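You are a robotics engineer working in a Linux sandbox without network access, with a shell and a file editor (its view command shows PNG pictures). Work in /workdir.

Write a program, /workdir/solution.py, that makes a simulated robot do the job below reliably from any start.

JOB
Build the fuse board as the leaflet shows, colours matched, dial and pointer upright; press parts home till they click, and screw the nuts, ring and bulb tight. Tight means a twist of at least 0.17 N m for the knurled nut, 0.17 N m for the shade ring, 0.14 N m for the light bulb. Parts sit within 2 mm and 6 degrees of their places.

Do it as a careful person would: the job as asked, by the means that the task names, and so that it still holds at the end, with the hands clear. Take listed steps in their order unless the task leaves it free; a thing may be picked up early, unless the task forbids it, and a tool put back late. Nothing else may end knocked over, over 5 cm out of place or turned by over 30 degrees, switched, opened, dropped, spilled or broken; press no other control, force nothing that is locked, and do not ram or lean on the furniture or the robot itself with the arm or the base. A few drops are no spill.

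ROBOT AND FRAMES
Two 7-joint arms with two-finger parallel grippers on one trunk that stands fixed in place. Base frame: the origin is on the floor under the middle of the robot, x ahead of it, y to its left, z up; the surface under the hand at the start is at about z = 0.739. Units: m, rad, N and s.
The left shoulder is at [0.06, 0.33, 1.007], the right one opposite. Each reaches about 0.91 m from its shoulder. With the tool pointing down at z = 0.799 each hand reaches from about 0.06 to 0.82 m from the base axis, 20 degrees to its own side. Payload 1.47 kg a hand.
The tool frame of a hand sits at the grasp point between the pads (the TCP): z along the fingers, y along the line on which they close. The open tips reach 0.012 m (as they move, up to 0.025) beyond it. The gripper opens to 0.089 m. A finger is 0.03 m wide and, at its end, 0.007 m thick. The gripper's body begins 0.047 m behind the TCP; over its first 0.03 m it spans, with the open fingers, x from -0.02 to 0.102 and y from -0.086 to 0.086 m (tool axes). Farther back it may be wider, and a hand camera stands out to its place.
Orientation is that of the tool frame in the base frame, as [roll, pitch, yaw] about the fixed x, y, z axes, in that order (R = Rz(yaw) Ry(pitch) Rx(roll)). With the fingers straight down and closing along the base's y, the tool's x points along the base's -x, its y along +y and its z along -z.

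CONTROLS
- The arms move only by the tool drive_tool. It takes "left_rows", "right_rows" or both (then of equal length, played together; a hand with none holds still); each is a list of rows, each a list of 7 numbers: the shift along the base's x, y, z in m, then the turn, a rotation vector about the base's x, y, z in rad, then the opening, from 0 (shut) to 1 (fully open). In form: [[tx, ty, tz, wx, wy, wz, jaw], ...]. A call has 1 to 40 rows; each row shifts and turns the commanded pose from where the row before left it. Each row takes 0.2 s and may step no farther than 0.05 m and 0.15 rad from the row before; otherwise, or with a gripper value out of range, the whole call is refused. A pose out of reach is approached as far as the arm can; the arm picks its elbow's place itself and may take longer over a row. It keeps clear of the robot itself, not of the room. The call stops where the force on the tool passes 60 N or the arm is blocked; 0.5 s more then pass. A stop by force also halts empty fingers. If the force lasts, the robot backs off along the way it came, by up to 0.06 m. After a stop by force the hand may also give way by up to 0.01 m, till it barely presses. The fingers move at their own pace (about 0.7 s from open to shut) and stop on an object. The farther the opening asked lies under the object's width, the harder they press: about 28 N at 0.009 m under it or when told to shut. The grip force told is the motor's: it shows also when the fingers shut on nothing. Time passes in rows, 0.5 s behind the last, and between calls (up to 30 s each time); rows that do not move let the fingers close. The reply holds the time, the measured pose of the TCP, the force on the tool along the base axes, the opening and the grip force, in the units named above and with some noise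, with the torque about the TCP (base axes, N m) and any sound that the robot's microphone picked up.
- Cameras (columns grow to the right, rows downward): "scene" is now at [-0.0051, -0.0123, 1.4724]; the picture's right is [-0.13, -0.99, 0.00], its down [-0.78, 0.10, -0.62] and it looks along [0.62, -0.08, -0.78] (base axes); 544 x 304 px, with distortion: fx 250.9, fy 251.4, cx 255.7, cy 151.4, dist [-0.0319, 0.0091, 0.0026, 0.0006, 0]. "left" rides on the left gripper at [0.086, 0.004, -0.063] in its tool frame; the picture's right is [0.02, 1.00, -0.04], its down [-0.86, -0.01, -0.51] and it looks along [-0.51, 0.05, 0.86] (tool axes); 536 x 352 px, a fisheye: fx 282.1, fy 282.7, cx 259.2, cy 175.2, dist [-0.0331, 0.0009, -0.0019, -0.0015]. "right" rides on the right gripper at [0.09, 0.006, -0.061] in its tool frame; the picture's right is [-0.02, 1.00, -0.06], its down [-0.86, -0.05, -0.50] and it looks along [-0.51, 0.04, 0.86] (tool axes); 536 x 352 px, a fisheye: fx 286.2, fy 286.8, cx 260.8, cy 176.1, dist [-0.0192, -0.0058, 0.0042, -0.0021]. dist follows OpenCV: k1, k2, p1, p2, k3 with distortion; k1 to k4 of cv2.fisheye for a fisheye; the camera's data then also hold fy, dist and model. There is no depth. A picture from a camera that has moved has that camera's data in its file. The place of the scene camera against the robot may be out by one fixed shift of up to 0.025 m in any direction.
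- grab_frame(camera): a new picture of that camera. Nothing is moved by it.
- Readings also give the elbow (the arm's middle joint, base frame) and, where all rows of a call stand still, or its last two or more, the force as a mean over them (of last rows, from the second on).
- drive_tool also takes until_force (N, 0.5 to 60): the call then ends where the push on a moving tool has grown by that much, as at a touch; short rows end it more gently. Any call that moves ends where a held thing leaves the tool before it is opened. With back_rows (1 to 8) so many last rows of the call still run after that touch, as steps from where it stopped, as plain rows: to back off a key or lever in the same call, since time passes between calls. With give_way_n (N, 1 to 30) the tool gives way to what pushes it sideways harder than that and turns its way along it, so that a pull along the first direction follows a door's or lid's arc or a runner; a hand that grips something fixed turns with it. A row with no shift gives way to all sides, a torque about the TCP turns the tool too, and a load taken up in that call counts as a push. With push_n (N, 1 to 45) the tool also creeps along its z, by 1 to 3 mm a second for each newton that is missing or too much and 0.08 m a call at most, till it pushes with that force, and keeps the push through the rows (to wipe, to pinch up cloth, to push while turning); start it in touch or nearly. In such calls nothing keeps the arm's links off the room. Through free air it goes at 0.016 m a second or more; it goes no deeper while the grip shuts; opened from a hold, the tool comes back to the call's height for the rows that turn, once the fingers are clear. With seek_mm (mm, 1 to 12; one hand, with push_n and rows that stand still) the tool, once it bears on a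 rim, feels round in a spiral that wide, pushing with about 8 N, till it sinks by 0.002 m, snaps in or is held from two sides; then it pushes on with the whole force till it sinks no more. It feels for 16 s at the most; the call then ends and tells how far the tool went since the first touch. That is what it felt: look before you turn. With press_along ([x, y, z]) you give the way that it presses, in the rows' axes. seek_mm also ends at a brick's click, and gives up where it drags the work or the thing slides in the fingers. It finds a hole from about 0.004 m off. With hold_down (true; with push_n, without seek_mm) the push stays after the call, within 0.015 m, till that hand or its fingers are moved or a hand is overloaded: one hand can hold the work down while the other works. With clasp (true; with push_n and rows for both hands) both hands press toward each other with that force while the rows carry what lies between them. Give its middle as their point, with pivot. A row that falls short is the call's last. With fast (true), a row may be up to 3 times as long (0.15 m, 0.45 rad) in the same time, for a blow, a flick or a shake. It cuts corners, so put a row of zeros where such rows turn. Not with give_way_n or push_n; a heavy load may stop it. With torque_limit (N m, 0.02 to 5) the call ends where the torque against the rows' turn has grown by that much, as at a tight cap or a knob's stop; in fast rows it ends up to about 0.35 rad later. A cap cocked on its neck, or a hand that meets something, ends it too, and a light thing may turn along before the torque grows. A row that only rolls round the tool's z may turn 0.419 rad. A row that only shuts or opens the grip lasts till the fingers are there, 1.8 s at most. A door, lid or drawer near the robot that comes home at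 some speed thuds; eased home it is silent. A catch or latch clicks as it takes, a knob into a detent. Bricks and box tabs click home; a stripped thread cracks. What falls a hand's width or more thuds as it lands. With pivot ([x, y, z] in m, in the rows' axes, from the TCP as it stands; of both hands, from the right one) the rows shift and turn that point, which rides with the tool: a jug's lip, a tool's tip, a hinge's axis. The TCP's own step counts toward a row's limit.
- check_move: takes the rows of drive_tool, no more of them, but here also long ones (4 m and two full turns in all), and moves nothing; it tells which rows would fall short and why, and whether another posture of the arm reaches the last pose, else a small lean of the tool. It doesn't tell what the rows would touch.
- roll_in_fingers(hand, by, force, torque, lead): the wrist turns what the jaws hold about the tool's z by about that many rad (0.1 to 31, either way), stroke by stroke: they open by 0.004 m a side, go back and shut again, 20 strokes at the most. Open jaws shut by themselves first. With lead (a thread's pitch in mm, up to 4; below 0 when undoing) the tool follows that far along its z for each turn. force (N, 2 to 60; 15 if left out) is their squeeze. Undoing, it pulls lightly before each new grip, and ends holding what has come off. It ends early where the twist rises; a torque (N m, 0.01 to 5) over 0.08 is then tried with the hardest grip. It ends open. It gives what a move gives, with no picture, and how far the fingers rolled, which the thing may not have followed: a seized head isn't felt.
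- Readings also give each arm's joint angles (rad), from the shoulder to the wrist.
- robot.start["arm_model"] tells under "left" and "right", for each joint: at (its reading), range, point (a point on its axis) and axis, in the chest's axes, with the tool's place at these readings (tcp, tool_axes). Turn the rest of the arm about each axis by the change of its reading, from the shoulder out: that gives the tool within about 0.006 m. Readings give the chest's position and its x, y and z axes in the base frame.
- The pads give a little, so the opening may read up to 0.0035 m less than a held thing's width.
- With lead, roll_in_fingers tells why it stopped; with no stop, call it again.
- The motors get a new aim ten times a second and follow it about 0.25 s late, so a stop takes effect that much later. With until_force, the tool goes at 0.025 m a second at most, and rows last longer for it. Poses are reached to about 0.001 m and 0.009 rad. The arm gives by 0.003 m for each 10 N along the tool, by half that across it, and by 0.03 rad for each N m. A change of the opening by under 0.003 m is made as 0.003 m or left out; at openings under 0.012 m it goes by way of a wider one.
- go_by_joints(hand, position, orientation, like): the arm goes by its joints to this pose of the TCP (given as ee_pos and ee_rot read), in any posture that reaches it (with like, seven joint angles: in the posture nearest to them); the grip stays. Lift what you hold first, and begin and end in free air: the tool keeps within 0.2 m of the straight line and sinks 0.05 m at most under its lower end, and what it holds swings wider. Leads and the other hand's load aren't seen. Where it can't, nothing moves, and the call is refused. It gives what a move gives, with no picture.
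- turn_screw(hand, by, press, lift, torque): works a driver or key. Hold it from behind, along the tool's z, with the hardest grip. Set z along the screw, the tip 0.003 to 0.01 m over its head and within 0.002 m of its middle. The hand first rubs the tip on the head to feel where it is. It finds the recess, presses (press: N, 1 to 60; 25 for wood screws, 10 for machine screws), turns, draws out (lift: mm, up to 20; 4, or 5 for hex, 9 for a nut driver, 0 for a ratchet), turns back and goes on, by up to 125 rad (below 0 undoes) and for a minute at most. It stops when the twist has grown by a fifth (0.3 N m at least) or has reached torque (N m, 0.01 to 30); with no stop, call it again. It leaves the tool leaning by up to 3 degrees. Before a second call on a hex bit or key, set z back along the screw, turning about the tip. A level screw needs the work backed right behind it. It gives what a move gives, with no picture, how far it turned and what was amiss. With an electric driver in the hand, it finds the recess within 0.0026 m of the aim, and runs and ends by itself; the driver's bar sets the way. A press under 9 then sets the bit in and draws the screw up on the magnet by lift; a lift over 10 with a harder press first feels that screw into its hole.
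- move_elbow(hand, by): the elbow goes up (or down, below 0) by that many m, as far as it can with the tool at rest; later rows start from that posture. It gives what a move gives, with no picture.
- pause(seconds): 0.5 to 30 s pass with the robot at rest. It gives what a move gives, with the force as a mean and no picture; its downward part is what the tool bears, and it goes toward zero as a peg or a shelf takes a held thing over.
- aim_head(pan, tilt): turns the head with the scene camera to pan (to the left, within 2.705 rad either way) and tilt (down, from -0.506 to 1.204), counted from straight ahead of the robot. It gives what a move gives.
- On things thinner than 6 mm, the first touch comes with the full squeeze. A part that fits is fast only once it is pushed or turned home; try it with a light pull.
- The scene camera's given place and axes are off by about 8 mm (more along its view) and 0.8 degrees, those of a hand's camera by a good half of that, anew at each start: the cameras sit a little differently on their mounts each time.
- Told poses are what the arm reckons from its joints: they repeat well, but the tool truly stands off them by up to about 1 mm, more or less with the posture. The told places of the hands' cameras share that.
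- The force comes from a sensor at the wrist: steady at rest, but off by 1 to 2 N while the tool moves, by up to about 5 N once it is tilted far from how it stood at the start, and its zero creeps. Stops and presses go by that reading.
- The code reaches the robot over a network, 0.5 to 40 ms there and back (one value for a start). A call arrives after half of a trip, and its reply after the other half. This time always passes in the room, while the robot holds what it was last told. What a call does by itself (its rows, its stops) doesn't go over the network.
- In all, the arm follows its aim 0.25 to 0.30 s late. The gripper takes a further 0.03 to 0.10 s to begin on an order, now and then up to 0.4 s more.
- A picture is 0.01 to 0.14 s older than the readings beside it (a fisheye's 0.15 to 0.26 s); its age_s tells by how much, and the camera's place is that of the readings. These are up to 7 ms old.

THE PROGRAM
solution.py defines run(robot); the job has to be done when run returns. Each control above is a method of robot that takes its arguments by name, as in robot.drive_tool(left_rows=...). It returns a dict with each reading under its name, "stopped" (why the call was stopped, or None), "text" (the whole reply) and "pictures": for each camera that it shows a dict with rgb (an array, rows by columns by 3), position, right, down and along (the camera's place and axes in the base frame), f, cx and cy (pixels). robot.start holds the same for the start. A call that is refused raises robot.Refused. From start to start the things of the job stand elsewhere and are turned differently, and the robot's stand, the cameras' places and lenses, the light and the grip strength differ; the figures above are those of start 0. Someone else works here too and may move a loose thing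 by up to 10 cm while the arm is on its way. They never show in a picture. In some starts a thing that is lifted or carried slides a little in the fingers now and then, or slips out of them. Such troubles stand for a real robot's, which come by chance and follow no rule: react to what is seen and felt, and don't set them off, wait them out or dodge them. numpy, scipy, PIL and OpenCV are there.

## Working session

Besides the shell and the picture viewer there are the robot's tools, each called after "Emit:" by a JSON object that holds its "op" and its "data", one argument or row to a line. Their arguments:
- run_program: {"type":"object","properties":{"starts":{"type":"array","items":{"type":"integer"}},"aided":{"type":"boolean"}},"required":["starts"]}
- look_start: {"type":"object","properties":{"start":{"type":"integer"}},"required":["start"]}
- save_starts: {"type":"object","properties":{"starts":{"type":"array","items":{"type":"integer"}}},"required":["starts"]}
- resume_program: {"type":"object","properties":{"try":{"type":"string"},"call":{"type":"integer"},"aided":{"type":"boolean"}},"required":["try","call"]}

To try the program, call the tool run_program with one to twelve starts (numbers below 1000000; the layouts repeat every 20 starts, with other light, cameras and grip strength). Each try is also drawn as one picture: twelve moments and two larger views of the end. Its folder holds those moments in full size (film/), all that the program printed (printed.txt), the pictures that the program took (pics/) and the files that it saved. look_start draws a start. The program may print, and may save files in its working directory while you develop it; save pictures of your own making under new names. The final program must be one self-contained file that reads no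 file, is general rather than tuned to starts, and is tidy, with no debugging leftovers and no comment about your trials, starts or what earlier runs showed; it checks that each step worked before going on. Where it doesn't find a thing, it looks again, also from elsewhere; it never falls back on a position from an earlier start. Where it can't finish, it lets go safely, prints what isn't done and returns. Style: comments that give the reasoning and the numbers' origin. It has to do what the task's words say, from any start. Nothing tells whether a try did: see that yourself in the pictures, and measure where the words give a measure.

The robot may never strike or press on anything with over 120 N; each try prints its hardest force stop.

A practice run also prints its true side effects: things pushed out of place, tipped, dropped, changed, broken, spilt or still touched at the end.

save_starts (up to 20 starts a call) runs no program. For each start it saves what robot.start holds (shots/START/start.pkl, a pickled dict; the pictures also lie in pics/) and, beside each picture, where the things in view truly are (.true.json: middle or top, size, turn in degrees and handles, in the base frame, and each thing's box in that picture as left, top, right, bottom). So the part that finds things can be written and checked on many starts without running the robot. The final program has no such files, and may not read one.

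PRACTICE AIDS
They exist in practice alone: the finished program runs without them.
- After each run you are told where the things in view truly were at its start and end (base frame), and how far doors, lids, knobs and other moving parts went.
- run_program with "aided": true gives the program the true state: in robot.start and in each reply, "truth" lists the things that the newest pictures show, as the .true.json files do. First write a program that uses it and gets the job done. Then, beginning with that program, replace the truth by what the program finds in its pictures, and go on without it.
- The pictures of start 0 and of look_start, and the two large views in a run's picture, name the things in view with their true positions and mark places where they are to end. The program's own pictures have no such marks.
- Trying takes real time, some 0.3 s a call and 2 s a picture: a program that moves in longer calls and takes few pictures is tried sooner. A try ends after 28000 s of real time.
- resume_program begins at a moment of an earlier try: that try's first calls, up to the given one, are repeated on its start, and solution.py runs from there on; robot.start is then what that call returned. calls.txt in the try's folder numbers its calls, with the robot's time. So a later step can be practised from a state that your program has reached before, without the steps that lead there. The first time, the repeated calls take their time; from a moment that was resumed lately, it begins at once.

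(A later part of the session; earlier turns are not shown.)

```bash
cd /workdir; cat src/i_plan.py src/j_scene.py
```

```text
# ---------------------------------------------------------------------------------------------
# The leaflet's steps, and how to bring a part to its seat.

# In the drawings' millimetres. places: on the panel. home: height of the part's underside over the
# panel. entry: how far above home it meets the rim or the pegs. floor: how far above its underside
# the fingers must keep. top: its height. rim: how far from its middle a hollow part has its wall.
# A screwed part has a pitch, and the twist (N m) that the job asks. Ring and bulb are let go some
# way above home: met by a stiff hand, their thread jerks the holder out of its clips.
Step = collections.namedtuple('Step', 'name places home entry floor top rim clicks pitch twist let_go',
                              defaults=(0, True, 0, 0, 0))
STEPS = (Step(BUSH, BUSHES_AT, -11.5, 11.5, 11.5, 21.4),
         Step(LAMP, [(x, LAMP_Y) for x in WAYS], -21, 21, 21, 38.8),
         Step(KNOB, [KNOB_AT], 0, 11.5, 0, 22),
         Step(METER, [METER_AT], -20, 20, 20, 33.2),
         Step(BASE, [(x, FUSE_Y) for x in WAYS], 0, 10, 0, 28.2, rim=13),
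         Step(CARRIER, [(x, FUSE_Y) for x in WAYS], 12.2, 16, 16, 40),
         Step(BLOCK, [NEUTRAL_AT], 0, 29, 0, 18, clicks=False),
         Step(LINK, [NEUTRAL_AT], 18, 11, 0, 11.8, clicks=False),
         Step(NUT, STUDS_AT, 20.6, 8.4, 9, 17.7, clicks=False, pitch=1.75, twist=0.17),
         Step(HOLDER, [HOLDER_AT], -9, 9, 9, 47, rim=14.5),
         Step(RING, [HOLDER_AT], 9, 29, 1, 17.3, rim=19, clicks=False, pitch=3, twist=0.17, let_go=12),
         Step(BULB, [HOLDER_AT], 19, 19, 19, 71.6, clicks=False, pitch=3.6, twist=0.14, let_go=12))

RISE = 0.08                 # the tool comes down from, and leaves to, this height
SPINS = hinge(2, np.arange(24) * 15 * DEG)

# The arm takes the part at the tool pose pick, with this opening, and lets it go at drop. held is
# the part's pose in the tool's frame; final tells whether it goes to its seat.
Move = collections.namedtuple('Move', 'cost arm pick drop held width opening final')
NO_MOVE = Move(np.inf, *[None] * 7)


class Part:
    def __init__(self, kind, tints, T):
        self.kind, self.tints = kind, tints
        self.rest_at(T)

    def rest_at(self, T, ground=None):
        """With a ground, the part sits in a seat without being fast; else it lies on a flat."""
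        self.pose, self.seated = T, ground is not None
        self.ground = ground if self.seated else apply(T, self.kind.shape.outer)[:, 2].min()

    @property
    def spot(self):
        return np.r_[apply(self.pose, self.kind.shape.middle)[:2], self.ground]


class Stage:
    """Poses of a part that differ only in place and heading, and what each costs from there on.

    The fingers keep above ground, and open by slack. The tool leans by max_lean at most, at
    lean_cost for each rad^2, and by max_roll sideways. A part that is brought here may be let go
    from as high as fall. The camera had best be near the focus.
    """

    def __init__(self, poses, ground, costs=0.0, max_lean=62 * DEG, lean_cost=0.8, max_roll=15 * DEG,
                 slack=SLACK, fall=0.0, focus=None):
        self.poses, self.ground, self.costs = poses, ground, costs + np.zeros(len(poses))
        self.max_lean, self.lean_cost, self.max_roll = max_lean, lean_cost, max_roll
        self.slack, self.fall, self.focus = slack, fall, focus


class Planner:
    """Works back from the seat: upright on the bench, before that on its side, before that as it lies.

    A part is set down on the way if it has to be turned up, handed to the other arm or held anew.
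    Costs count in such extra moves; jitter blurs them, so that a retry goes another way.
    """

    def __init__(self, arms, bench, kind, jitter=0.0):
        self.arms, self.bench, self.kind = arms, bench, kind
        self.twins = SPINS if kind.symmetry == ROUND or kind.name == METER else SPINS[::24 // kind.symmetry]
        self.whim = jitter * np.random.default_rng(int(100 * jitter)).normal(size=(3, 4)) * (0.2, 0.2, 0.2, 1)

    def grips(self, pinch, start, end):
        """For each lean, the best grip that suits both stages, its cost, and the fall that it needs."""
        good, costs = np.ones(len(pinch.tools), bool), pinch.costs
        points = np.vstack([finger_points(pinch.width + SLACK), BODY_POINTS])
        margins = np.where(np.arange(-len(points), 0) < -len(BODY_POINTS), 1.8 * MM, 14 * MM)
        for stage, allowed in ((start, 0), (end, end.fall)):
            up, falls = stage.poses[0][2] @ pinch.tools, np.zeros(len(good))
            lean = np.arccos(-up[:, 2].clip(-1, 1))
            good &= (lean < stage.max_lean) & (np.abs(up[:, 1]) < np.sin(stage.max_roll))
            falls[good] = (stage.ground + margins - up[good, :3] @ points.T - up[good, 3:]).max(1).clip(0)
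            good &= falls <= allowed
            costs = costs + stage.lean_cost * lean ** 2 + 2 * np.abs(up[:, 1]) + 200 * falls
        order = np.flatnonzero(good)[np.argsort(costs[good])]
        chosen = order[np.unique(pinch.leans[order], return_index=True)[1]]
        return pinch.tools[chosen], costs[chosen], falls[chosen]

    def efforts(self, arm, stage, grips, width, falls=0.0):
        """What it costs the arm to have each grip (rows) on each of the stage's poses (columns)."""
        tools = stage.poses @ grips[:, None]
        tools[..., 2, 3] += np.reshape(falls, (-1, 1))
        tools = tools.reshape(-1, 4, 4)
        costs, opening = np.tile(stage.costs, len(grips)), min(FULL_GAP, width + stage.slack)
        flange = tools[:, :3, 3] - WRIST_TO_TCP[2] * tools[:, :3, 2]
        free = np.isfinite(costs) & (np.linalg.norm(flange - SHOULDER[arm.side], axis=1) < 0.725)
        free[free] = self.bench.hand_room(tools[free], opening) > 0.5 * MM
        tools, costs[~free] = tools[free], np.inf
        joints = arm.postures(tools, RISE)
        # Better a roomy place, a bent elbow, a wrist bent forwards, and a short way.
        costs[free] += (0.25 * (self.bench.hand_room(tools, opening, 1) < 0)
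                        + 2 * (1.1 - joints[:, 3]).clip(0) ** 2 + (np.abs(joints[:, 6]) - 2.5).clip(0)
                        + 0.5 * (0.6 - joints[:, 5]).clip(0, 0.6) + 0.7 * (joints[:, 5] < 0)
                        + 0.04 * np.abs(joints - arm.joints).max(1) + np.abs((tools[:, :3] * self.whim).sum((1, 2))))
        if stage.focus is not None:
            costs[free] += 1.5 * np.linalg.norm(((tools @ arm.camera)[:, :3, 3] - stage.focus)[:, :2], axis=1)
        return np.nan_to_num(costs, nan=np.inf, posinf=np.inf).reshape(len(grips), -1)

    def moves(self, start, end, paired=False):
        """The cheapest move from each of one stage's poses to the next stage; if paired, to the same number."""
        best = [NO_MOVE] * len(start.poses)
        for pinch in self.kind.pinches:
            grips, costs, falls = self.grips(pinch, start, end)
            for arm in self.arms if len(grips) and pinch.width < FULL_GAP - 4 * MM else ():
                taking = self.efforts(arm, start, grips, pinch.width) + costs[:, None]
                usable = np.flatnonzero(np.isfinite(taking).any(1))
                usable = usable[np.argsort(taking[usable].min(1))[:16]]
                if not len(usable):
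                    continue
                leaving = self.efforts(arm, end, grips[usable], pinch.width, falls[usable])
                ends = np.arange(len(start.poses))[None] % len(end.poses) if paired else leaving.argmin(1)[:, None]
                totals = taking[usable] + np.take_along_axis(leaving, ends, 1)
                for i, k in enumerate(totals.argmin(0)):
                    if totals[k, i] < best[i].cost:
                        grip, goal = grips[usable[k]], end.poses[np.broadcast_to(ends, totals.shape)[k, i]]
                        best[i] = Move(totals[k, i], arm, start.poses[i] @ grip, raised(goal @ grip, falls[usable[k]]),
                                       inverse(grip), pinch.width, min(FULL_GAP, pinch.width + start.slack),
                                       end.focus is not None)
        return best

    def on_bench(self, rest, **limits):
        spots = np.array([pose(at) for at in self.bench.free_spots(self.kind.shape.radius)])
        spins = SPINS if self.kind.name == METER else SPINS[::2]
        return Stage((spots[:, None] @ spins @ rest).reshape(-1, 4, 4), self.bench.top, **limits)

    def take(self, part, end, best=NO_MOVE):
        """The cheapest move of the part to a stage, if it beats the best so far."""
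        poses = pose(part.spot) @ SPINS @ pose(-part.spot) @ part.pose
        period = 24 // len(self.twins) if abs(part.pose[2, 2]) > 0.98 else 24
        askew = np.abs((np.arange(24) + period // 2) % period - period // 2) * 15
        square = np.where(askew == 0, 0, np.inf)
        starts = [Stage(poses, part.ground, square), Stage(poses, part.ground, square + 0.7, slack=SLACK / 2)]
        if end.focus is None and not part.seated:
            # Wide open fingers can also take a part askew: it turns as they close. That extends the reach.
            starts.append(Stage(poses, part.ground, np.where(askew <= 45, 1 + askew / 30, np.inf), slack=0.055))
        for start in starts:
            if best.cost > start.costs.min() + end.costs.min():
                best = min(best, *self.moves(start, end, self.dial_matters(end)), key=lambda move: move.cost)
        return best

    def dial_matters(self, end):
        """The voltmeter can be taken from any side, but has to arrive with its dial upright."""
        return self.kind.name == METER and end.focus is not None

    def in_seat(self, seat, board):
        # Nuts are turned as they are held. The bulb can't stand on the bench, so it is set into
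        # the holder with the tool leaning.
        leaning = {BULB: (85 * DEG, 0.3), NUT: (3 * DEG, 0)}.get(self.kind.name, (35 * DEG, 4))
        home = board @ seat.pose
        return Stage(home @ self.twins, home[2, 3] + seat.floor, 0, *leaning, slack=SLACK / 2, focus=board[:3, 3])

    def suits(self, stage):
        return any(move.arm for move in self.moves(stage, stage))

    def next_move(self, part, stage):
        kind, upright = self.kind, part.pose[2, 2] > 0.98
        best = self.take(part, stage) if not part.seated and (upright or kind.name == BULB) else NO_MOVE
        rests = kind.rests[1:2] if kind.name == BULB else kind.rests[:1] if upright else kind.rests[:2]
        if not upright and all(part.pose[2, :3] @ rest[2, :3] < 0.99 for rest in rests):
            rests = rests + [kind.resting(part.pose)]
        for rest in rests:
            if best.cost < stage.costs.min() + (1.5 if upright else 2.2):
                break
            later, stage = stage, self.on_bench(rest, fall=0.007)
            stage.costs = 1 + np.array([move.cost for move in self.moves(stage, later, self.dial_matters(later))])
            best = self.take(part, stage, best)
        if not (best.arm or upright):
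            return self.topple(part)
        if best.arm and kind.name == METER and upright:
            return best._replace(held=inverse(best.pick) @ part.pose)
        return best

    def topple(self, part):
        """What can't be turned up neatly is tilted that way as far as the hand can, and let go low."""
        axis = unit(cross(part.pose[:3, 2] + 0.05 * part.pose[:3, 0], Z))
        if self.kind.symmetry == HALF_TURN:
            axis = part.pose[:3, 1] * np.copysign(1, axis @ part.pose[:3, 1])
        for angle in (100, 80, 55):
            rest = self.kind.resting(turn(axis * angle * DEG) @ part.pose)
            if (move := self.take(part, self.on_bench(rest, max_roll=58 * DEG, fall=0.025))).arm:
                break
        return move


# ---------------------------------------------------------------------------------------------
# What lies where.

def footprint(shape, T):
    return cv2.convexHull((apply(T, shape.outer)[:, :2] / MM).astype('f4'))


def overlap(a, b):
    return cv2.intersectConvexConvex(a, b)[0] / min(cv2.contourArea(a), cv2.contourArea(b))


class Seat:
    def __init__(self, step, place, scale):
        self.step, self.colour = step, None
        self.entry, self.floor, self.top, self.rim, self.let_go = (
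            length * scale * MM for length in (step.entry, step.floor, step.top, step.rim, step.let_go))
        self.pose = pose(np.array([*place, PANEL_TOP + step.home]) * scale * MM)


class Scene:
    """The board with what is built on it, its open seats, and the loose parts."""

    def __init__(self, robot):
        self.bench = Bench()
        self.finder = Finder(self.bench)
        self.arms = left, right = [Arm(robot, side, self.bench) for side in SHOULDER]
        left.other, right.other = right, left
        self.parts, self.seats, self.done, self.doubts = [], [], [], []
        self.built, self.board_lost = None, False

    def clicks(self):
        return sum(arm.clicks for arm in self.arms)

    def things(self, but=None):
        board = [(self.built, self.board)] if self.built else []
        return board + [(part.kind.shape, part.pose) for part in self.parts if part is not but]

    def furnish(self, taken=None):
        self.bench.furnish(self.things(taken), [(taken.kind.shape, taken.pose)] if taken else [])

    def chart(self, views):
        self.bench.clear[:] = TALLEST
        for view in views:
            self.bench.carve(view)
        if not self.seats:
            self.bench.find_wall()
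        self.furnish()

    def survey(self, jitter=0.0):
        """Pictures of the whole bench, each arm taking its own half."""
        views = []
        for arm, ys in zip(self.arms, ((0.5, 0.29, 0.08), (-0.47, -0.27, -0.07))):
            arm.other.park()
            for x, y in [(0.4, y) for y in ys] + [(0.72, y) for y in ys[::-1]]:
                point = np.r_[(x, y) + jitter * CHANCE.uniform(-0.2, 0.2, 2), self.bench.top]
                if point @ self.bench.wall[0] < self.bench.wall[1] - 0.03:
                    with contextlib.suppress(Trouble):
                        views.append(arm.look_at(point, 0.32, jitter))
                        self.bench.carve(views[-1])
                        self.bench.find_wall()
                        self.furnish()
        arm.park()
        return views

    def explore(self, start):
        bench, views = self.bench, [arm.view(start) for arm in self.arms]
        bench.learn_wood(views)
        self.chart(views)
        for jitter in (0, 0.3, 0.5):
            views += self.survey(jitter)
            errors = {side: rough_camera_error([v for v in views if v.side == side]) for side in SHOULDER}
            for view in views:
                view.correct(errors[view.side])
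            with contextlib.suppress(Trouble):
                self.board, self.scale = calibrate(*self.finder.find_board(views), views, errors)
                shape = draw_board().scaled(self.scale)
                say('board', self.board[:3, 3], self.scale, [round(v.agreement(shape, self.board), 2) for v in views])  # DEV
                if max(view.agreement(shape, self.board) for view in views) > 0.5:
                    break
        else:
            raise Trouble('the board was not found')
        self.built, self.home, bench.top = shape, self.board, self.board[2, 3]
        for arm in self.arms:
            arm.camera_error = errors[arm.side]
        bench.learn_wood(views)
        self.chart(views)
        self.finder.learn_panel(self.built, self.board, views)
        self.kinds = make_kinds(self.scale)
        self.seats = [Seat(step, place, self.scale) for step in STEPS for place in step.places]
        colours = self.finder.patch_colours(self.board, self.scale, views)
        for name in (LAMP, BASE, CARRIER):
            for seat, colour in zip(self.open_seats(name), colours):
                seat.colour = colour
        say('colours', colours)  # DEV
        self.take_stock(views)

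    def review(self, name):
        """Forgets where the loose things were and surveys the bench anew, above all for this kind."""
        views = self.survey(0.3)
        self.find_board_again(views)
        self.parts = [part for part in self.parts if part.seated]
        self.chart(views)
        self.take_stock(views, name)

    def open_seats(self, name):
        return [seat for seat in self.seats if seat.step.name == name]

    def loose(self, name):
        return [part for part in self.parts if part.kind.name == name]

    def beyond_board(self, points):
        """How far outside the board's outline the points lie."""
        local = np.abs(apply(inverse(self.board), points)[..., :2])
        return (local - np.multiply(BOARD_SIZE, self.scale * MM / 2)).max(-1)

    def take_stock(self, views, name=None, near=None):
        """Searches the pictures for the parts that are missing.

        With a name, only for that kind: it may have fallen, so also tipped over and on the board.
        """
        bench = self.bench
        missing = {kind: len(self.open_seats(kind.name)) + (kind.name == STAND) - len(self.loose(kind.name))
                   for kind in self.kinds.values()}
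        wanted = [(kind, rest) for kind in missing if missing[kind] > 0
                  for rest in (range(len(kind.rests)) if kind.name == name else [kind.lies])]
        spots = bench.grid(16)[cv2.blur((bench.maps[0] == 0).astype('f4'), (41, 41))[::16, ::16] > 0.05]
        spots = spots[self.beyond_board(spots) > -0.02]
        if name:
            panel = bench.grid(16, PANEL_TOP * self.scale * MM)
            spots = np.vstack([spots, panel[self.beyond_board(panel) < 0.02]])
        spots = spots[np.min([np.linalg.norm((spots - at)[:, :2], axis=1) for at in SHOULDER.values()], 0) < 0.93]
        if near is not None:
            spots = spots[np.linalg.norm((spots - near)[:, :2], axis=1) < 0.25]
        fitted = [footprint(self.kinds[seat.step.name].shape, self.board @ seat.pose) for seat in self.done]
        found = [(merit, Part(kind, tints, T))
                 for merit, kind, tints, T in self.finder.search(wanted, spots, views, self.things())
                 if all(overlap(footprint(kind.shape, T), outline) < 0.5 for outline in fitted)]
        for seat in self.open_seats(name):
            found += self.look_in(seat, views)
        found = [(merit * self.trust(part), part) for merit, part in found]
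        for merit, part in sorted(found, key=lambda f: -f[0]):
            on_panel = part.ground > bench.top + 0.01
            if on_panel == (self.beyond_board(part.spot) < 0) and missing[part.kind] > 0 and merit > 0.3:
                outline = footprint(part.kind.shape, part.pose)
                if all(overlap(outline, footprint(*thing)) < 0.15 for thing in self.things()[int(on_panel):]):
                    missing[part.kind] -= 1
                    self.parts.append(part)
                    say('found', part.kind.name, part.spot, '%.2f tilt %.0f' % (merit, angle_between(part.pose[:3, 2], Z) / DEG))  # DEV
        self.furnish()

    def trust(self, part):
        """A sighting counts less among the other job's things at the far right, and where it has misled before."""
        doubts = sum(kind is part.kind and np.linalg.norm(spot - part.spot) < 0.02 for kind, spot in self.doubts)
        return 0.8 ** (doubts + 2 * (part.spot[1] < -0.68))

    def look_in(self, seat, views):
        """Sightings (merit, part) of a part that has dropped into this seat."""
        kind, home, found = self.kinds[seat.step.name], self.board @ seat.pose, []
        views = self.finder.best_views(home[:3, 3] + 0.04 * Z, views, (), 2)
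        for share in (0.1, 0.4, 0.7) if views else ():
            T = raised(home, share * seat.entry)
            part = Part(kind, self.finder.tints(self.finder.tones_of(kind.shape, T, views, TINT)), T)
            part.rest_at(fit(kind.shape, T, views, FREE[2:3], others=self.things()), home[2, 3] + seat.floor)
            found.append((self.finder.merit(kind.shape, part.pose, views, self.things()) - 0.1, part))
        return found

    def overlook(self, point, span, jitter=0.0):
        """A picture of a point by the nearer arm, or else by the other."""
        for arm in sorted(self.arms, key=lambda arm: np.linalg.norm(SHOULDER[arm.side] - point)):
            with contextlib.suppress(Trouble):
                arm.other.park()
                view = arm.look_at(point, span, jitter)
                self.bench.carve(view)
                return view
        raise Trouble('no view of that place')

    def look_for(self, part, near):
        """Looks for a part that is gone: from two sides where it was last, then over the whole bench."""
        self.forget(part)
        name, near = part.kind.name, np.r_[near[:2], self.bench.top]
        known, views = len(self.loose(name)), []
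        with contextlib.suppress(Trouble):
            views += [self.overlook(near, 0.26, 0.05)]
            if self.beyond_board(near) < 0:
                self.follow_board(views[0])
            views += [self.overlook(near, 0.26, 1.0)]
        self.take_stock(views, name, near)
        if len(self.loose(name)) == known:
            self.review(name)

    def confirm(self, part, view):
        """Takes a part's pose from a close look; tells whether it is there at all."""
        kind, others = part.kind, self.things(part)
        self.bench.carve(view)
        best = expected = self.finder.examine(kind, part.pose, [view], others)
        terms, rivals = self.finder.terms, []  # DEV
        if not part.seated:
            rivals = self.finder.search([(kind, rest) for rest in range(len(kind.rests))], [part.spot], [view], others)
            # It takes more to show that the part lies on another face than that it has shifted.
            best = max([expected, *rivals],
                       key=lambda s: s[0] + 0.04 * (s is expected) + 0.05 * (s[3][2, :3] @ part.pose[2, :3] > 0.9))
        merit, _, tints, T = best
        say('confirm', kind.name, '%.2f' % expected[0], terms.round(2), 'rivals', [('%.2f' % r[0], int(angle_between(r[3][:3, 2], Z) / DEG)) for r in rivals[:3]], 'moved', ((T - part.pose)[:2, 3] / MM).round(1), check(view, kind, T))  # DEV
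        if merit > 0.33:
            part.tints, part.pose = tints, T
        return merit > 0.33

    def tick_off(self, part, seat):
        self.built.join(part.kind.shape, seat.pose)
        self.seats.remove(seat)
        self.done.append(seat)
        self.forget(part)

    def forget(self, part):
        self.parts.remove(part)
        self.furnish()

    def follow_board(self, view, in_hand=(), pivot=None):
        """Takes the board's pose from a close look; tells whether it is about where it was.

        A part that feels for its seat may shove it by some millimetres; a tight thread turns it about the pivot.
        """
        others, best, agreement = [*in_hand, *self.things()[1:]], self.board, 0
        turns = [] if pivot is None else [pose(pivot) @ turn(-a * DEG * Z) @ pose(-pivot) for a in range(2, 16, 2)]
        for guess in [np.eye(4), *turns, *map(pose, 0.007 * circle(6))]:
            T = fit(self.built, guess @ self.board, [view], FLAT, (9, 6, 4, 3, 2, 2), others)
            if (a := view.agreement(self.built, T, others)) > agreement:
                best, agreement = T, a
            if agreement > 0.68:
                break
        say('board moved', ((best - self.board)[:2, 3] / MM).round(1), (turn_of(best @ inverse(self.board))[2] / DEG).round(2), 'agree %.2f' % agreement)  # DEV
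        if agreement > 0.48:
            self.bench.vacate(self.things()[:1])
            self.board = best
        return agreement > 0.48

    def find_board_again(self, views=None):
        views = views or [self.overlook(self.board[:3, 3], 0.38, jitter) for jitter in (0.0, 0.5)]
        rough = self.finder.find_board(views)[0]
        rough = max((rough, rough @ turn(np.pi * Z)), key=lambda T: T[:3, 0] @ self.board[:3, 0])
        self.bench.vacate(self.things()[:1])
        fits = [fit(self.built, T, views, FLAT, (12, 12, 9, 9, 6, 6, 4, 3, 2)) for T in (self.board, rough)]
        self.board = max(fits, key=lambda T: sum(view.agreement(self.built, T) for view in views))
        self.board_lost = False
        say('board found again', self.board[:2, 3])  # DEV
        self.furnish()
```

```bash
cd /workdir; cat src/g_kinds.py src/h_find.py src/d_kin.py
```

```text
# ---------------------------------------------------------------------------------------------
# The kinds of parts: how each can lie, how it looks then, and how it can be held.

ROUND, HALF_TURN, ONE_WAY = 0, 2, 1      # symmetry about the upright axis
PIXEL = 1.5 * MM                         # of a template
BUSH, LAMP, KNOB, METER = 'cable bush', 'pilot lamp', 'selector knob', 'voltmeter'
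BASE, CARRIER, BLOCK, LINK = 'fuse base', 'fuse carrier', 'neutral block', 'brass link'
NUT, HOLDER, RING, BULB, STAND = 'knurled nut', 'lamp holder', 'shade ring', 'light bulb', 'bulb stand'
STUDS = 'studs'


class Pinch:
    """All ways for the pads to close on a part along one axis, as tool poses in the part's frame."""

    def __init__(self, shape, axis, width, middle):
        cloud = np.vstack([shape.edges[:, :3], shape.skin[:, :3]])
        across = (cloud - middle) @ axis
        wider = cloud[np.abs(across) > width / 2 + 0.5 * MM]
        faces = [cloud[np.abs(across - side * width / 2) < 0.16 * MM] for side in (-1, 1)]
        x, tip = np.mgrid[-10:10.1:2.5, -12:16.1:1].reshape(2, -1, 1) * MM
        down = X if axis[2] else -Z
        tools, costs, leans = [], [], []
        for number, (y, lean) in enumerate(itertools.product((axis, -axis), np.arange(0, 360, 7.5) * DEG)):
            frame = pose(middle, np.c_[cross(y, down), y, down]) @ turn(lean * Y)
            # How far the points reach in from the edges of a pad, which is 30 mm wide.
            foul, *holds = (np.minimum(15 * MM - np.abs(p[:, 0] - x), tip - p[:, 2]).max(1, initial=-1) / MM
                            for p in (apply(inverse(frame), points) for points in (wider, *faces)))
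            hold = np.minimum(*holds)
            good = (hold > 3.5) & (foul < -1.2)
            shifts = np.tile(np.eye(4), (good.sum(), 1, 1))
            shifts[:, 0, 3:], shifts[:, 2, 3:] = x[good], tip[good] - fingertip(width)
            tools.append(frame @ shifts)
            costs.append(0.02 * (10 - hold[good]).clip(0) ** 2 + (12 * abs(x) + 6 * abs(tip - 4 * MM))[good, 0])
            leans.append(np.full(good.sum(), number))
        self.tools, self.costs, self.leans = map(np.concatenate, (tools, costs, leans))
        self.width = width


class Kind:
    def __init__(self, name, drawing, scale, symmetry, pinches, tips, lies=0):
        """pinches: (axis, width, middle) of the places where the part can be held.

        tips: (axis, degrees) by which it can lie tipped over; lies: how it usually does.
        """
        self.name, self.shape, self.symmetry, self.lies = name, drawing.scaled(scale), symmetry, lies
        self.rests = [self.resting(turn(axis * angle * DEG)) for axis, angle in ((Z, 0), *tips)]
        self.pinches = [Pinch(self.shape, axis, width * scale * MM, middle * scale * MM)
                        for axis, width, middle in pinches]
        self.templates = {}

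    def resting(self, T):
        """The part, turned as in T, on the plane z = 0 with its middle over the origin."""
        T = pose(-T[:3, :3] @ self.shape.middle, T[:3, :3])
        return nudged(T, -apply(T, self.shape.outer)[:, 2].min() * Z)

    def looks(self, rest, slant):
        """Poses and templates for an eye that leans by slant towards x.

        A template lists (layer, row, column) of 40 skin, 40 edge and 16 background samples.
        """
        if (rest, slant) not in self.templates:
            axes = turn(slant * Y)[:3, :3]
            eye = 0.28 * axes[:, 2] + AIM_HEIGHT * Z

            def flat(points):
                p = (points - eye) @ axes
                return p[:, :2] * -0.28 / p[:, 2:] / PIXEL

            def evenly(weights):
                return np.searchsorted(np.cumsum(weights) / weights.sum(), np.arange(0.5, 40) / 40)

            steps = 2 * int(self.shape.radius / (2 * MM))
            yaws = np.arange(steps) * 2 * np.pi / steps
            if abs(self.rests[rest][2, 2]) > 0.99:
                yaws = yaws[:steps // self.symmetry if self.symmetry else 1]
            poses, templates = [turn(yaw * Z) @ self.rests[rest] for yaw in yaws], []
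            for T in poses:
                skin, areas, paints = self.shape.skin_seen(apply(inverse(T), eye))
                points, strokes = self.shape.edges_seen(apply(inverse(T), eye))
                edges = flat(apply(T, points))
                ways = flat(apply(T, points + strokes)) - edges
                layers = EDGE_LAYER + np.round(np.arctan2(*ways.T) * 6 / np.pi) % 6
                templates.append(np.vstack([
                    np.c_[paints, flat(apply(T, skin))][evenly(areas)],
                    np.c_[layers, edges][evenly(np.linalg.norm(ways, axis=1))],
                    np.c_[np.full(16, GROUND), around(edges, 4 * MM / PIXEL)]]))
            self.templates[rest, slant] = poses, np.round(templates).astype('i4')
        return self.templates[rest, slant]


def around(points, margin):
    """Sixteen points just outside the convex outline of these."""
    hull = cv2.convexHull((points[:, None] + margin * circle(8)[:, :2]).reshape(-1, 2).astype('f4'))[:, 0]
    hull = np.vstack([hull, hull[0]])
    along = np.r_[0, np.cumsum(np.linalg.norm(np.diff(hull, axis=0), axis=1))]
    return np.stack([np.interp(np.arange(16) / 16 * along[-1], along, c) for c in hull.T], 1)


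def make_kinds(scale):
    side, over = (Y, 90), (Y, 180)
    return {name: Kind(name, drawing, scale, *rest) for name, drawing, *rest in (
        (BUSH, draw_bush(), ROUND, [(Y, 26.6, 16 * Z), (Z, 21.4, 10.7 * Z)], [side, (Y, 70), over]),
        (LAMP, draw_lamp(), ROUND, [(Y, 29, 23 * Z), (Y, 25.9, 30 * Z), (Z, 37.6, 18.8 * Z)],
         [(Y, 79), (Y, 102), over], 1),
        (KNOB, draw_knob(), ONE_WAY, [(X, 11, 13 * Z), (Y, 34, 2 * Y + 13 * Z), (Y, 36, Y + 8 * Z), (X, 34, 2 * Z)],
         [(Y, 121), (Y, -121), (X, 96), (X, -70), over]),
        (METER, draw_meter(), ONE_WAY, [(Y, 54, 26 * Z), (Y, 45, 10 * Z)], [side, (Y, 77), over]),
        (BASE, draw_base(), HALF_TURN, [(X, 32, 19 * Z), (Y, 78, 14 * Z), (Z, 28.2, 14.1 * Z)],
         [side, over, (X, 90)]),
        (CARRIER, draw_carrier(), HALF_TURN, [(X, 18.4, 29 * Z), (Y, 63, 18.5 * Z), (Z, 39, 19.5 * Z)],
         [side, (Y, 76), (Y, 103), over], 1),
        (BLOCK, draw_block(), HALF_TURN, [(X, 26, 9 * Z), (Z, 18, 9 * Z)], [side]),
        (LINK, draw_link(), HALF_TURN, [(X, 16, 6 * Z), (Z, 11.8, 5.9 * Z)], [side, over]),
        (NUT, draw_nut(), ROUND, [(Y, 24.5, 11 * Z), (Z, 17.7, 8.85 * Z)], [side, over]),
        (HOLDER, draw_holder(), ROUND, [(Y, 32.1, 35 * Z), (Y, 54, 13 * Z)], [(Y, 110), (Y, 42), side, over]),
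        (RING, draw_ring(), ROUND, [(Y, 42.5, 8 * Z)], [side]),
        (BULB, draw_bulb(), ROUND, [(Y, 44.9, 51 * Z), (Z, 73.1, 36.55 * Z)], [(Y, 78)], 1),
        (STAND, draw_stand(), HALF_TURN, [], []),
        (STUDS, draw_studs(), HALF_TURN, [(Y, 69.7, 15 * Z)], []))}


# ---------------------------------------------------------------------------------------------
# Finding things in the pictures.

RED, YELLOW, BLUE = 'red', 'yellow', 'blue'
GROUND, EDGE_LAYER = ANY + 1, ANY + 2       # the layers that follow the paints'
AIM_HEIGHT = 0.015                          # about the middle of a part

# Mean and spread of each paint's tones, less the panel's in the same camera.
TONES = {WHITE: ((0.16, 0.11, 0.15), (0.04, 0.06, 0.32)), BLACK: ((0.18, 0.08, -1.0), (0.06, 0.09, 0.32)),
         BRASS: ((0.35, 0.6, -0.35), (0.06, 0.11, 0.38)), BROWN: ((0.47, 0.33, -0.85), (0.08, 0.1, 0.3)),
         STEEL: ((0.18, 0.1, -0.3), (0.06, 0.09, 0.3)), PANEL: ((0, 0, 0), (0.03, 0.03, 0.25)),
         RED: ((1.05, 0.22, -0.7), (0.35, 0.15, 0.35)), YELLOW: ((0.36, 1.1, -0.4), (0.06, 0.42, 0.33)),
         BLUE: ((-0.12, -0.45, -0.6), (0.2, 0.22, 0.3)), TIMBER: ((0.38, 0.38, -0.7), (0.12, 0.2, 0.4))}


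def likelihood(tones, mean, spread):
    """A density with long tails, as shade and blur often carry a pixel far from its paint."""
    far = (tones - np.float32(mean)) / np.float32(spread)
    return (1 + dot(far, far) / 6) ** -4.5 / np.prod(spread)


class Finder:
    def __init__(self, bench):
        self.bench, self.panel = bench, {}

    def find_board(self, views):
        """A rough pose and size: the panel is the one large thing with a cool colour."""
        grid = self.bench.grid(2, PANEL_TOP * MM)
        tones, weights = 0, 1e-9
        for view in views:
            pixels = view.project(grid)
            weight = view.shows(pixels)[..., None] * unit(view.eye - grid)[..., 2:] ** 6
            tones, weights = tones + weight * (sample(view.tones, pixels) - self.bench.wood[view.side]), weights + weight
        tones = (tones / weights).astype('f4')
        broad = cv2.medianBlur((tones * 100 + 150).clip(0, 255).astype('u1'), 29) / 100 - 1.5
        within = (np.abs(grid[..., 0] - 0.55) < 0.25) & (grid @ self.bench.wall[0] < self.bench.wall[1] - 0.1)
        redness = np.where(within & (grid[..., 1] > -0.45), cv2.blur(broad[..., 0], (15, 15)), 9)
        seed = np.unravel_index(redness.argmin(), redness.shape)
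        mask = np.linalg.norm((tones - broad[seed]) / (0.075, 0.11, 0.6), axis=2) < 1
        labels = cv2.connectedComponents(cv2.morphologyEx(mask.astype('u1'), cv2.MORPH_OPEN, disc(2)))[1]
        near = labels[(np.linalg.norm(grid - grid[seed], axis=2) < 0.1) & (labels > 0)]
        if not len(near):
            raise Trouble('the board is not in sight')
        middle, size, angle = cv2.minAreaRect(grid[labels == np.bincount(near).argmax()][:, :2].astype('f4'))
        T = pose((*middle, self.bench.top)) @ turn((angle + 90 * (size[0] < size[1])) * DEG * Z)
        scale = (sum(size) + 0.01) / sum(BOARD_SIZE) / MM
        # The coloured patches tell which edge is the top.
        patches = np.array([(x + dx, PATCH_Y, 0) for x in WAYS for dx in (-8, 0, 8)]) * scale * MM
        colour = np.linalg.norm((tones - broad[seed])[..., :2], axis=2)
        return max((T, T @ turn(np.pi * Z)),
                   key=lambda T: colour[tuple(self.bench.cells(apply(T, patches)).T // 2)].sum()), scale

    def tones_of(self, shape, T, views, paint):
        """The tones of the pixels that show this paint of the shape."""
        tones = []
        for view in views:
            points, _, paints = shape.skin_seen(apply(inverse(T), view.eye))
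            pixels = view.project(apply(T, points[paints == paint]))
            tones.append(sample(view.tones, pixels)[view.shows(pixels)] - self.panel.get(view.side, 0))
        return np.vstack(tones)

    def learn_panel(self, board, T, views):
        self.panel = {side: np.median(self.tones_of(board, T, [v for v in views if v.side == side], PANEL), 0)
                      for side in self.bench.wood}

    @staticmethod
    def tints(tones):
        """How far these tones, on the whole, depart from white towards each tint."""
        hue = unit((tones[:, :2] - TONES[WHITE][0][:2]).sum(0))
        return {c: hue @ unit(np.subtract(TONES[c][0], TONES[WHITE][0])[:2]) for c in (RED, YELLOW, BLUE)}

    def patch_colours(self, board, scale, views):
        """The colours of the three ways, from left to right; the board bears the leaflet's marks."""
        tints = []
        for x in WAYS:
            points = apply(board, np.array([(x + dx, PATCH_Y, PANEL_TOP) for dx in (-8, 0, 8)]) * scale * MM)
            tints.append(self.tints(np.vstack([sample(v.tones, v.project(points)) - self.panel[v.side]
                                               for v in self.best_views(points[1], views, (), 3)])))
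        return max(itertools.permutations(tints[0]), key=lambda order: sum(t[c] for t, c in zip(tints, order)))

    def paint_layers(self, tones, side, outside=True):
        """For each paint, and for the ground, how much these tones speak for it (0 to 1)."""
        wood = self.bench.wood[side].copy()
        # The light falls unevenly, so the wood's brightness is taken from among these tones.
        alike = np.linalg.norm((tones - wood)[..., :2], axis=-1) < 0.06
        wood[2] = np.median(np.r_[tones[alike & outside][:, 2], wood[2]])
        wood = likelihood(tones, wood, (0.03, 0.04, 0.17))
        p = {paint: likelihood(tones - self.panel[side], *TONES[paint]) for paint in TONES}
        p[TINT], p[ANY] = p[RED] + p[YELLOW] + p[BLUE], 3.0
        ground = wood + p[PANEL]
        return np.array([p[k] / (p[k] + (wood if k == PANEL else ground) + 3) for k in range(GROUND)]
                        + [ground / (ground + 3)], 'f4')

    def merit(self, shape, T, views, others=()):
        """How well the pictures agree with the shape at T (0 to 1): colours, edges, surroundings."""
        sums, totals = np.zeros(3), np.full(3, 1e-9)
        for view in views:
            points, areas, paints = shape.skin_seen(apply(inverse(T), view.eye))
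            pixels = view.project(apply(T, points))
            areas = areas * (view.shows(pixels) & ~view.hidden(apply(T, points), others)) / areas.sum()
            edges = view.project(view.outline(shape, T, others)[0])
            if len(edges) < 8:
                continue
            ring = around(edges, 2 + 2.5 * MM * view.focal[0] / np.linalg.norm(view.eye - T[:3, 3]))
            layers = self.paint_layers(sample(view.tones, np.vstack([pixels, ring])), view.side,
                                       np.arange(-len(pixels), 16) >= 0)
            painted = areas * (paints != ANY)
            sums += (painted @ layers[paints, np.arange(len(paints))], areas.sum() * view.agreement(shape, T, others),
                     view.shows(ring) @ layers[GROUND, -16:])
            totals += painted.sum(), areas.sum(), view.shows(ring).sum()
        self.terms = sums / totals  # DEV
        colours, edges, ground = sums / totals
        return (0.45 * colours + 0.55 * edges) * (0.4 + 0.6 * ground) * min(1, totals[1] / 0.3)

    @staticmethod
    def best_views(point, views, others, count):
        """The pictures that show this place nearest, steepest and least covered."""
        places = point + np.vstack([0.03 * circle(8), 0.012 * circle(8)])
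        worth = [np.mean(v.shows(v.project(places)) & ~v.hidden(places, others)) ** 3
                 * (v.eye[2] - point[2]) / np.linalg.norm(v.eye - point) ** 2.5 for v in views]
        return [views[i] for i in np.argsort(worth)[::-1][:count] if worth[i] > max(0.2, 0.4 * max(worth))]

    def scan(self, view, spot, wanted):
        """The best template of each (kind, rest) within 3 cm of a spot: (score, kind, rest, pose)."""
        sight = unit(view.eye - spot - AIM_HEIGHT * Z)
        facing, slant = turn(np.arctan2(sight[1], sight[0]) * Z), np.arccos(sight[2])
        axes = (facing @ turn(slant * Y))[:3, :2].T * PIXEL
        pixels = view.project(spot + AIM_HEIGHT * Z + np.moveaxis(np.mgrid[-69:70, -69:70], 0, -1) @ axes)
        rgb = cv2.GaussianBlur(sample(view.rgb, pixels).astype('f4'), (0, 0), 0.7)
        across, down = (cv2.Sobel(rgb, -1, i, 1 - i) / 4 for i in (1, 0))
        rises = np.array([np.linalg.norm(down * c - across * s, axis=2) for c, s, _ in circle(12)[:6]])
        rises *= (rises / (rises.max(0) + 1)) ** 4
        layers = np.vstack([self.paint_layers(sample(view.tones, pixels), view.side), rises / (rises + 14)])
        layers = (np.where(view.shows(pixels), layers, 0.35) * 255).astype('u1')
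        windows = np.lib.stride_tricks.sliding_window_view(layers, (39, 39), (1, 2))
        for kind, rest in wanted:
            poses, t = kind.looks(rest, round(slant / 0.2) * 0.2)
            scores = windows[t[..., 0], t[..., 1] + 50, t[..., 2] + 50].sum(1, dtype='u2')
            i, *place = np.unravel_index(scores.argmax(), scores.shape)
            shift = np.subtract(place, 19) @ axes
            yield scores.max() / 96 / 255, kind, rest, pose(spot + shift - sight * shift[2] / sight[2]) @ facing @ poses[i]

    def search(self, wanted, spots, views, others):
        """Sightings (merit, kind, tints, pose) of the wanted (kind, rest) near these spots, best first."""
        guesses = [guess for spot in spots for view in self.best_views(spot + AIM_HEIGHT * Z, views, others, 1)
                   for guess in self.scan(view, spot, wanted)]
        tried, sightings = {pair: [] for pair in wanted}, []
        for score, kind, rest, T in sorted(guesses, key=lambda g: -g[0]):
            before = tried[kind, rest]
            if score > 0.35 and len(before) < 10 and all(distance(T, U) > 0.01 for U in before):
                before.append(T)
                best = self.best_views(apply(T, kind.shape.middle), views, others, 3)
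                if best:
                    sightings.append(self.examine(kind, T, best, others))
        return sorted(sightings, key=lambda s: -s[0])

    def examine(self, kind, T, views, others):
        size = views[0].focal[0] * MM / np.linalg.norm(views[0].eye - T[:3, 3])
        T = fit(kind.shape, T, views, FLAT, np.maximum(2, size * np.array([3.5, 2.5, 2, 1.5, 1])), others)
        tints = self.tints(self.tones_of(kind.shape, T, views, TINT))
        return self.merit(kind.shape, T, views, others), kind, tints, T


# ---------------------------------------------------------------------------------------------
# The arms' geometry. The link lengths are those of robot.start["arm_model"] with all joints at
# zero; the left arm counts every other joint the opposite way.

SHOULDER = {'left': np.array([0.06, 0.33, 1.0069]), 'right': np.array([0.06, -0.33, 1.0069])}
JOINT_SIGN = {'left': np.array([-1, 1, -1, 1, -1, 1, -1]), 'right': np.ones(7)}
JOINT_LOW = np.array([-3.054, -2.024, -3.054, -0.052, -3.054, -1.658, -3.054])
JOINT_HIGH = np.array([3.054, 2.059, 3.054, 3.159, 3.054, 3.106, 3.054])
UPPER_ARM, FOREARM = np.array([0.0525, 0, 0.293]), np.array([-0.0775, 0, 0.3425])
WRIST_TO_TCP = np.array([-0.076, 0, 0.2469])
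LONGEST_STRETCH = 0.646     # shoulder to wrist; 0.649 is dead straight


def hinge(axis, angles):
    """A stack of turns about y (axis 1) or z (axis 2)."""
    i, j = (axis + 1) % 3, (axis + 2) % 3
    T = np.tile(np.eye(4), (len(angles), 1, 1))
    T[:, i, i] = T[:, j, j] = np.cos(angles)
    T[:, j, i], T[:, i, j] = np.sin(angles), -np.sin(angles)
    return T


def link_frames(side, joints):
    """Frames of the elbow, the wrist and the tool for each row of joint angles."""
    q = (np.atleast_2d(joints) * JOINT_SIGN[side]).T
    elbow = (pose(SHOULDER[side]) @ hinge(2, q[0]) @ hinge(1, q[1]) @ hinge(2, q[2])
             @ pose(UPPER_ARM) @ hinge(1, q[3]))
    wrist = elbow @ pose(FOREARM) @ hinge(2, q[4]) @ hinge(1, q[5])
    return elbow, wrist, wrist @ pose(WRIST_TO_TCP) @ hinge(2, q[6] + np.pi)


def within_limits(angles):
    return ((angles > JOINT_LOW + 0.1) & (angles < JOINT_HIGH - 0.1)).all(1)


def joint_angles(side, tools, swivel=0.0, bend=1):
    """Joint angles (NaN if there are none) for a stack of tool poses.

    swivel leans the elbow out of the upright plane, towards the right; bend is the sign of the
    sixth joint. The wrist sits beside the tool's axis, in one plane with it and the forearm, so
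    its place is found by a few rounds of substitution.
    """
    a, b = np.linalg.norm(UPPER_ARM), np.linalg.norm(FOREARM)
    kink_a, kink_b = np.arcsin(UPPER_ARM[0] / a), np.arcsin(-FOREARM[0] / b)
    along = tools[:, :3, 2]
    flange = tools[:, :3, 3] - WRIST_TO_TCP[2] * along - SHOULDER[side]
    wrist = flange
    for _ in range(8):
        span, line, before = np.linalg.norm(wrist, axis=1, keepdims=True), unit(wrist), wrist
        left = unit(cross(Z, line))
        up = cross(line, left) * np.cos(swivel) - left * np.sin(swivel)
        at_wrist = np.arccos(np.clip((b * b + span ** 2 - a * a) / (2 * b * span), -1, 1))
        fore = line * np.cos(at_wrist + kink_b) - up * np.sin(at_wrist + kink_b)
        inward = -bend * unit(fore - along * dot(fore, along)[:, None])
        wrist = flange - WRIST_TO_TCP[0] * inward
    at_shoulder = np.arccos(np.clip((a * a + span ** 2 - b * b) / (2 * a * span), -1, 1))
    upper = line * np.cos(at_shoulder + kink_a) + up * np.sin(at_shoulder + kink_a)
    elbow_axis, wrist_axis = cross(up, line), cross(along, inward)
    shoulder_axis = unit(cross(Z, upper))
    shoulder_axis *= np.where(dot(shoulder_axis, elbow_axis) < 0, -1, 1)[:, None]

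    def about(axis, u, v):
        return np.arctan2(dot(cross(u, v), axis), dot(u, v))

    q = np.stack([about(Z, Y, shoulder_axis), about(shoulder_axis, Z, upper),
                  about(upper, shoulder_axis, elbow_axis),
                  (at_wrist + at_shoulder)[:, 0] + kink_a + kink_b,
                  about(fore, elbow_axis, wrist_axis), about(wrist_axis, fore, along),
                  about(along, inward, -tools[:, :3, 0])], 1)
    good = (span[:, 0] < LONGEST_STRETCH) & (np.linalg.norm(wrist - before, axis=1) < MM) & within_limits(q)
    return np.where(good[:, None], q * JOINT_SIGN[side], np.nan)
```

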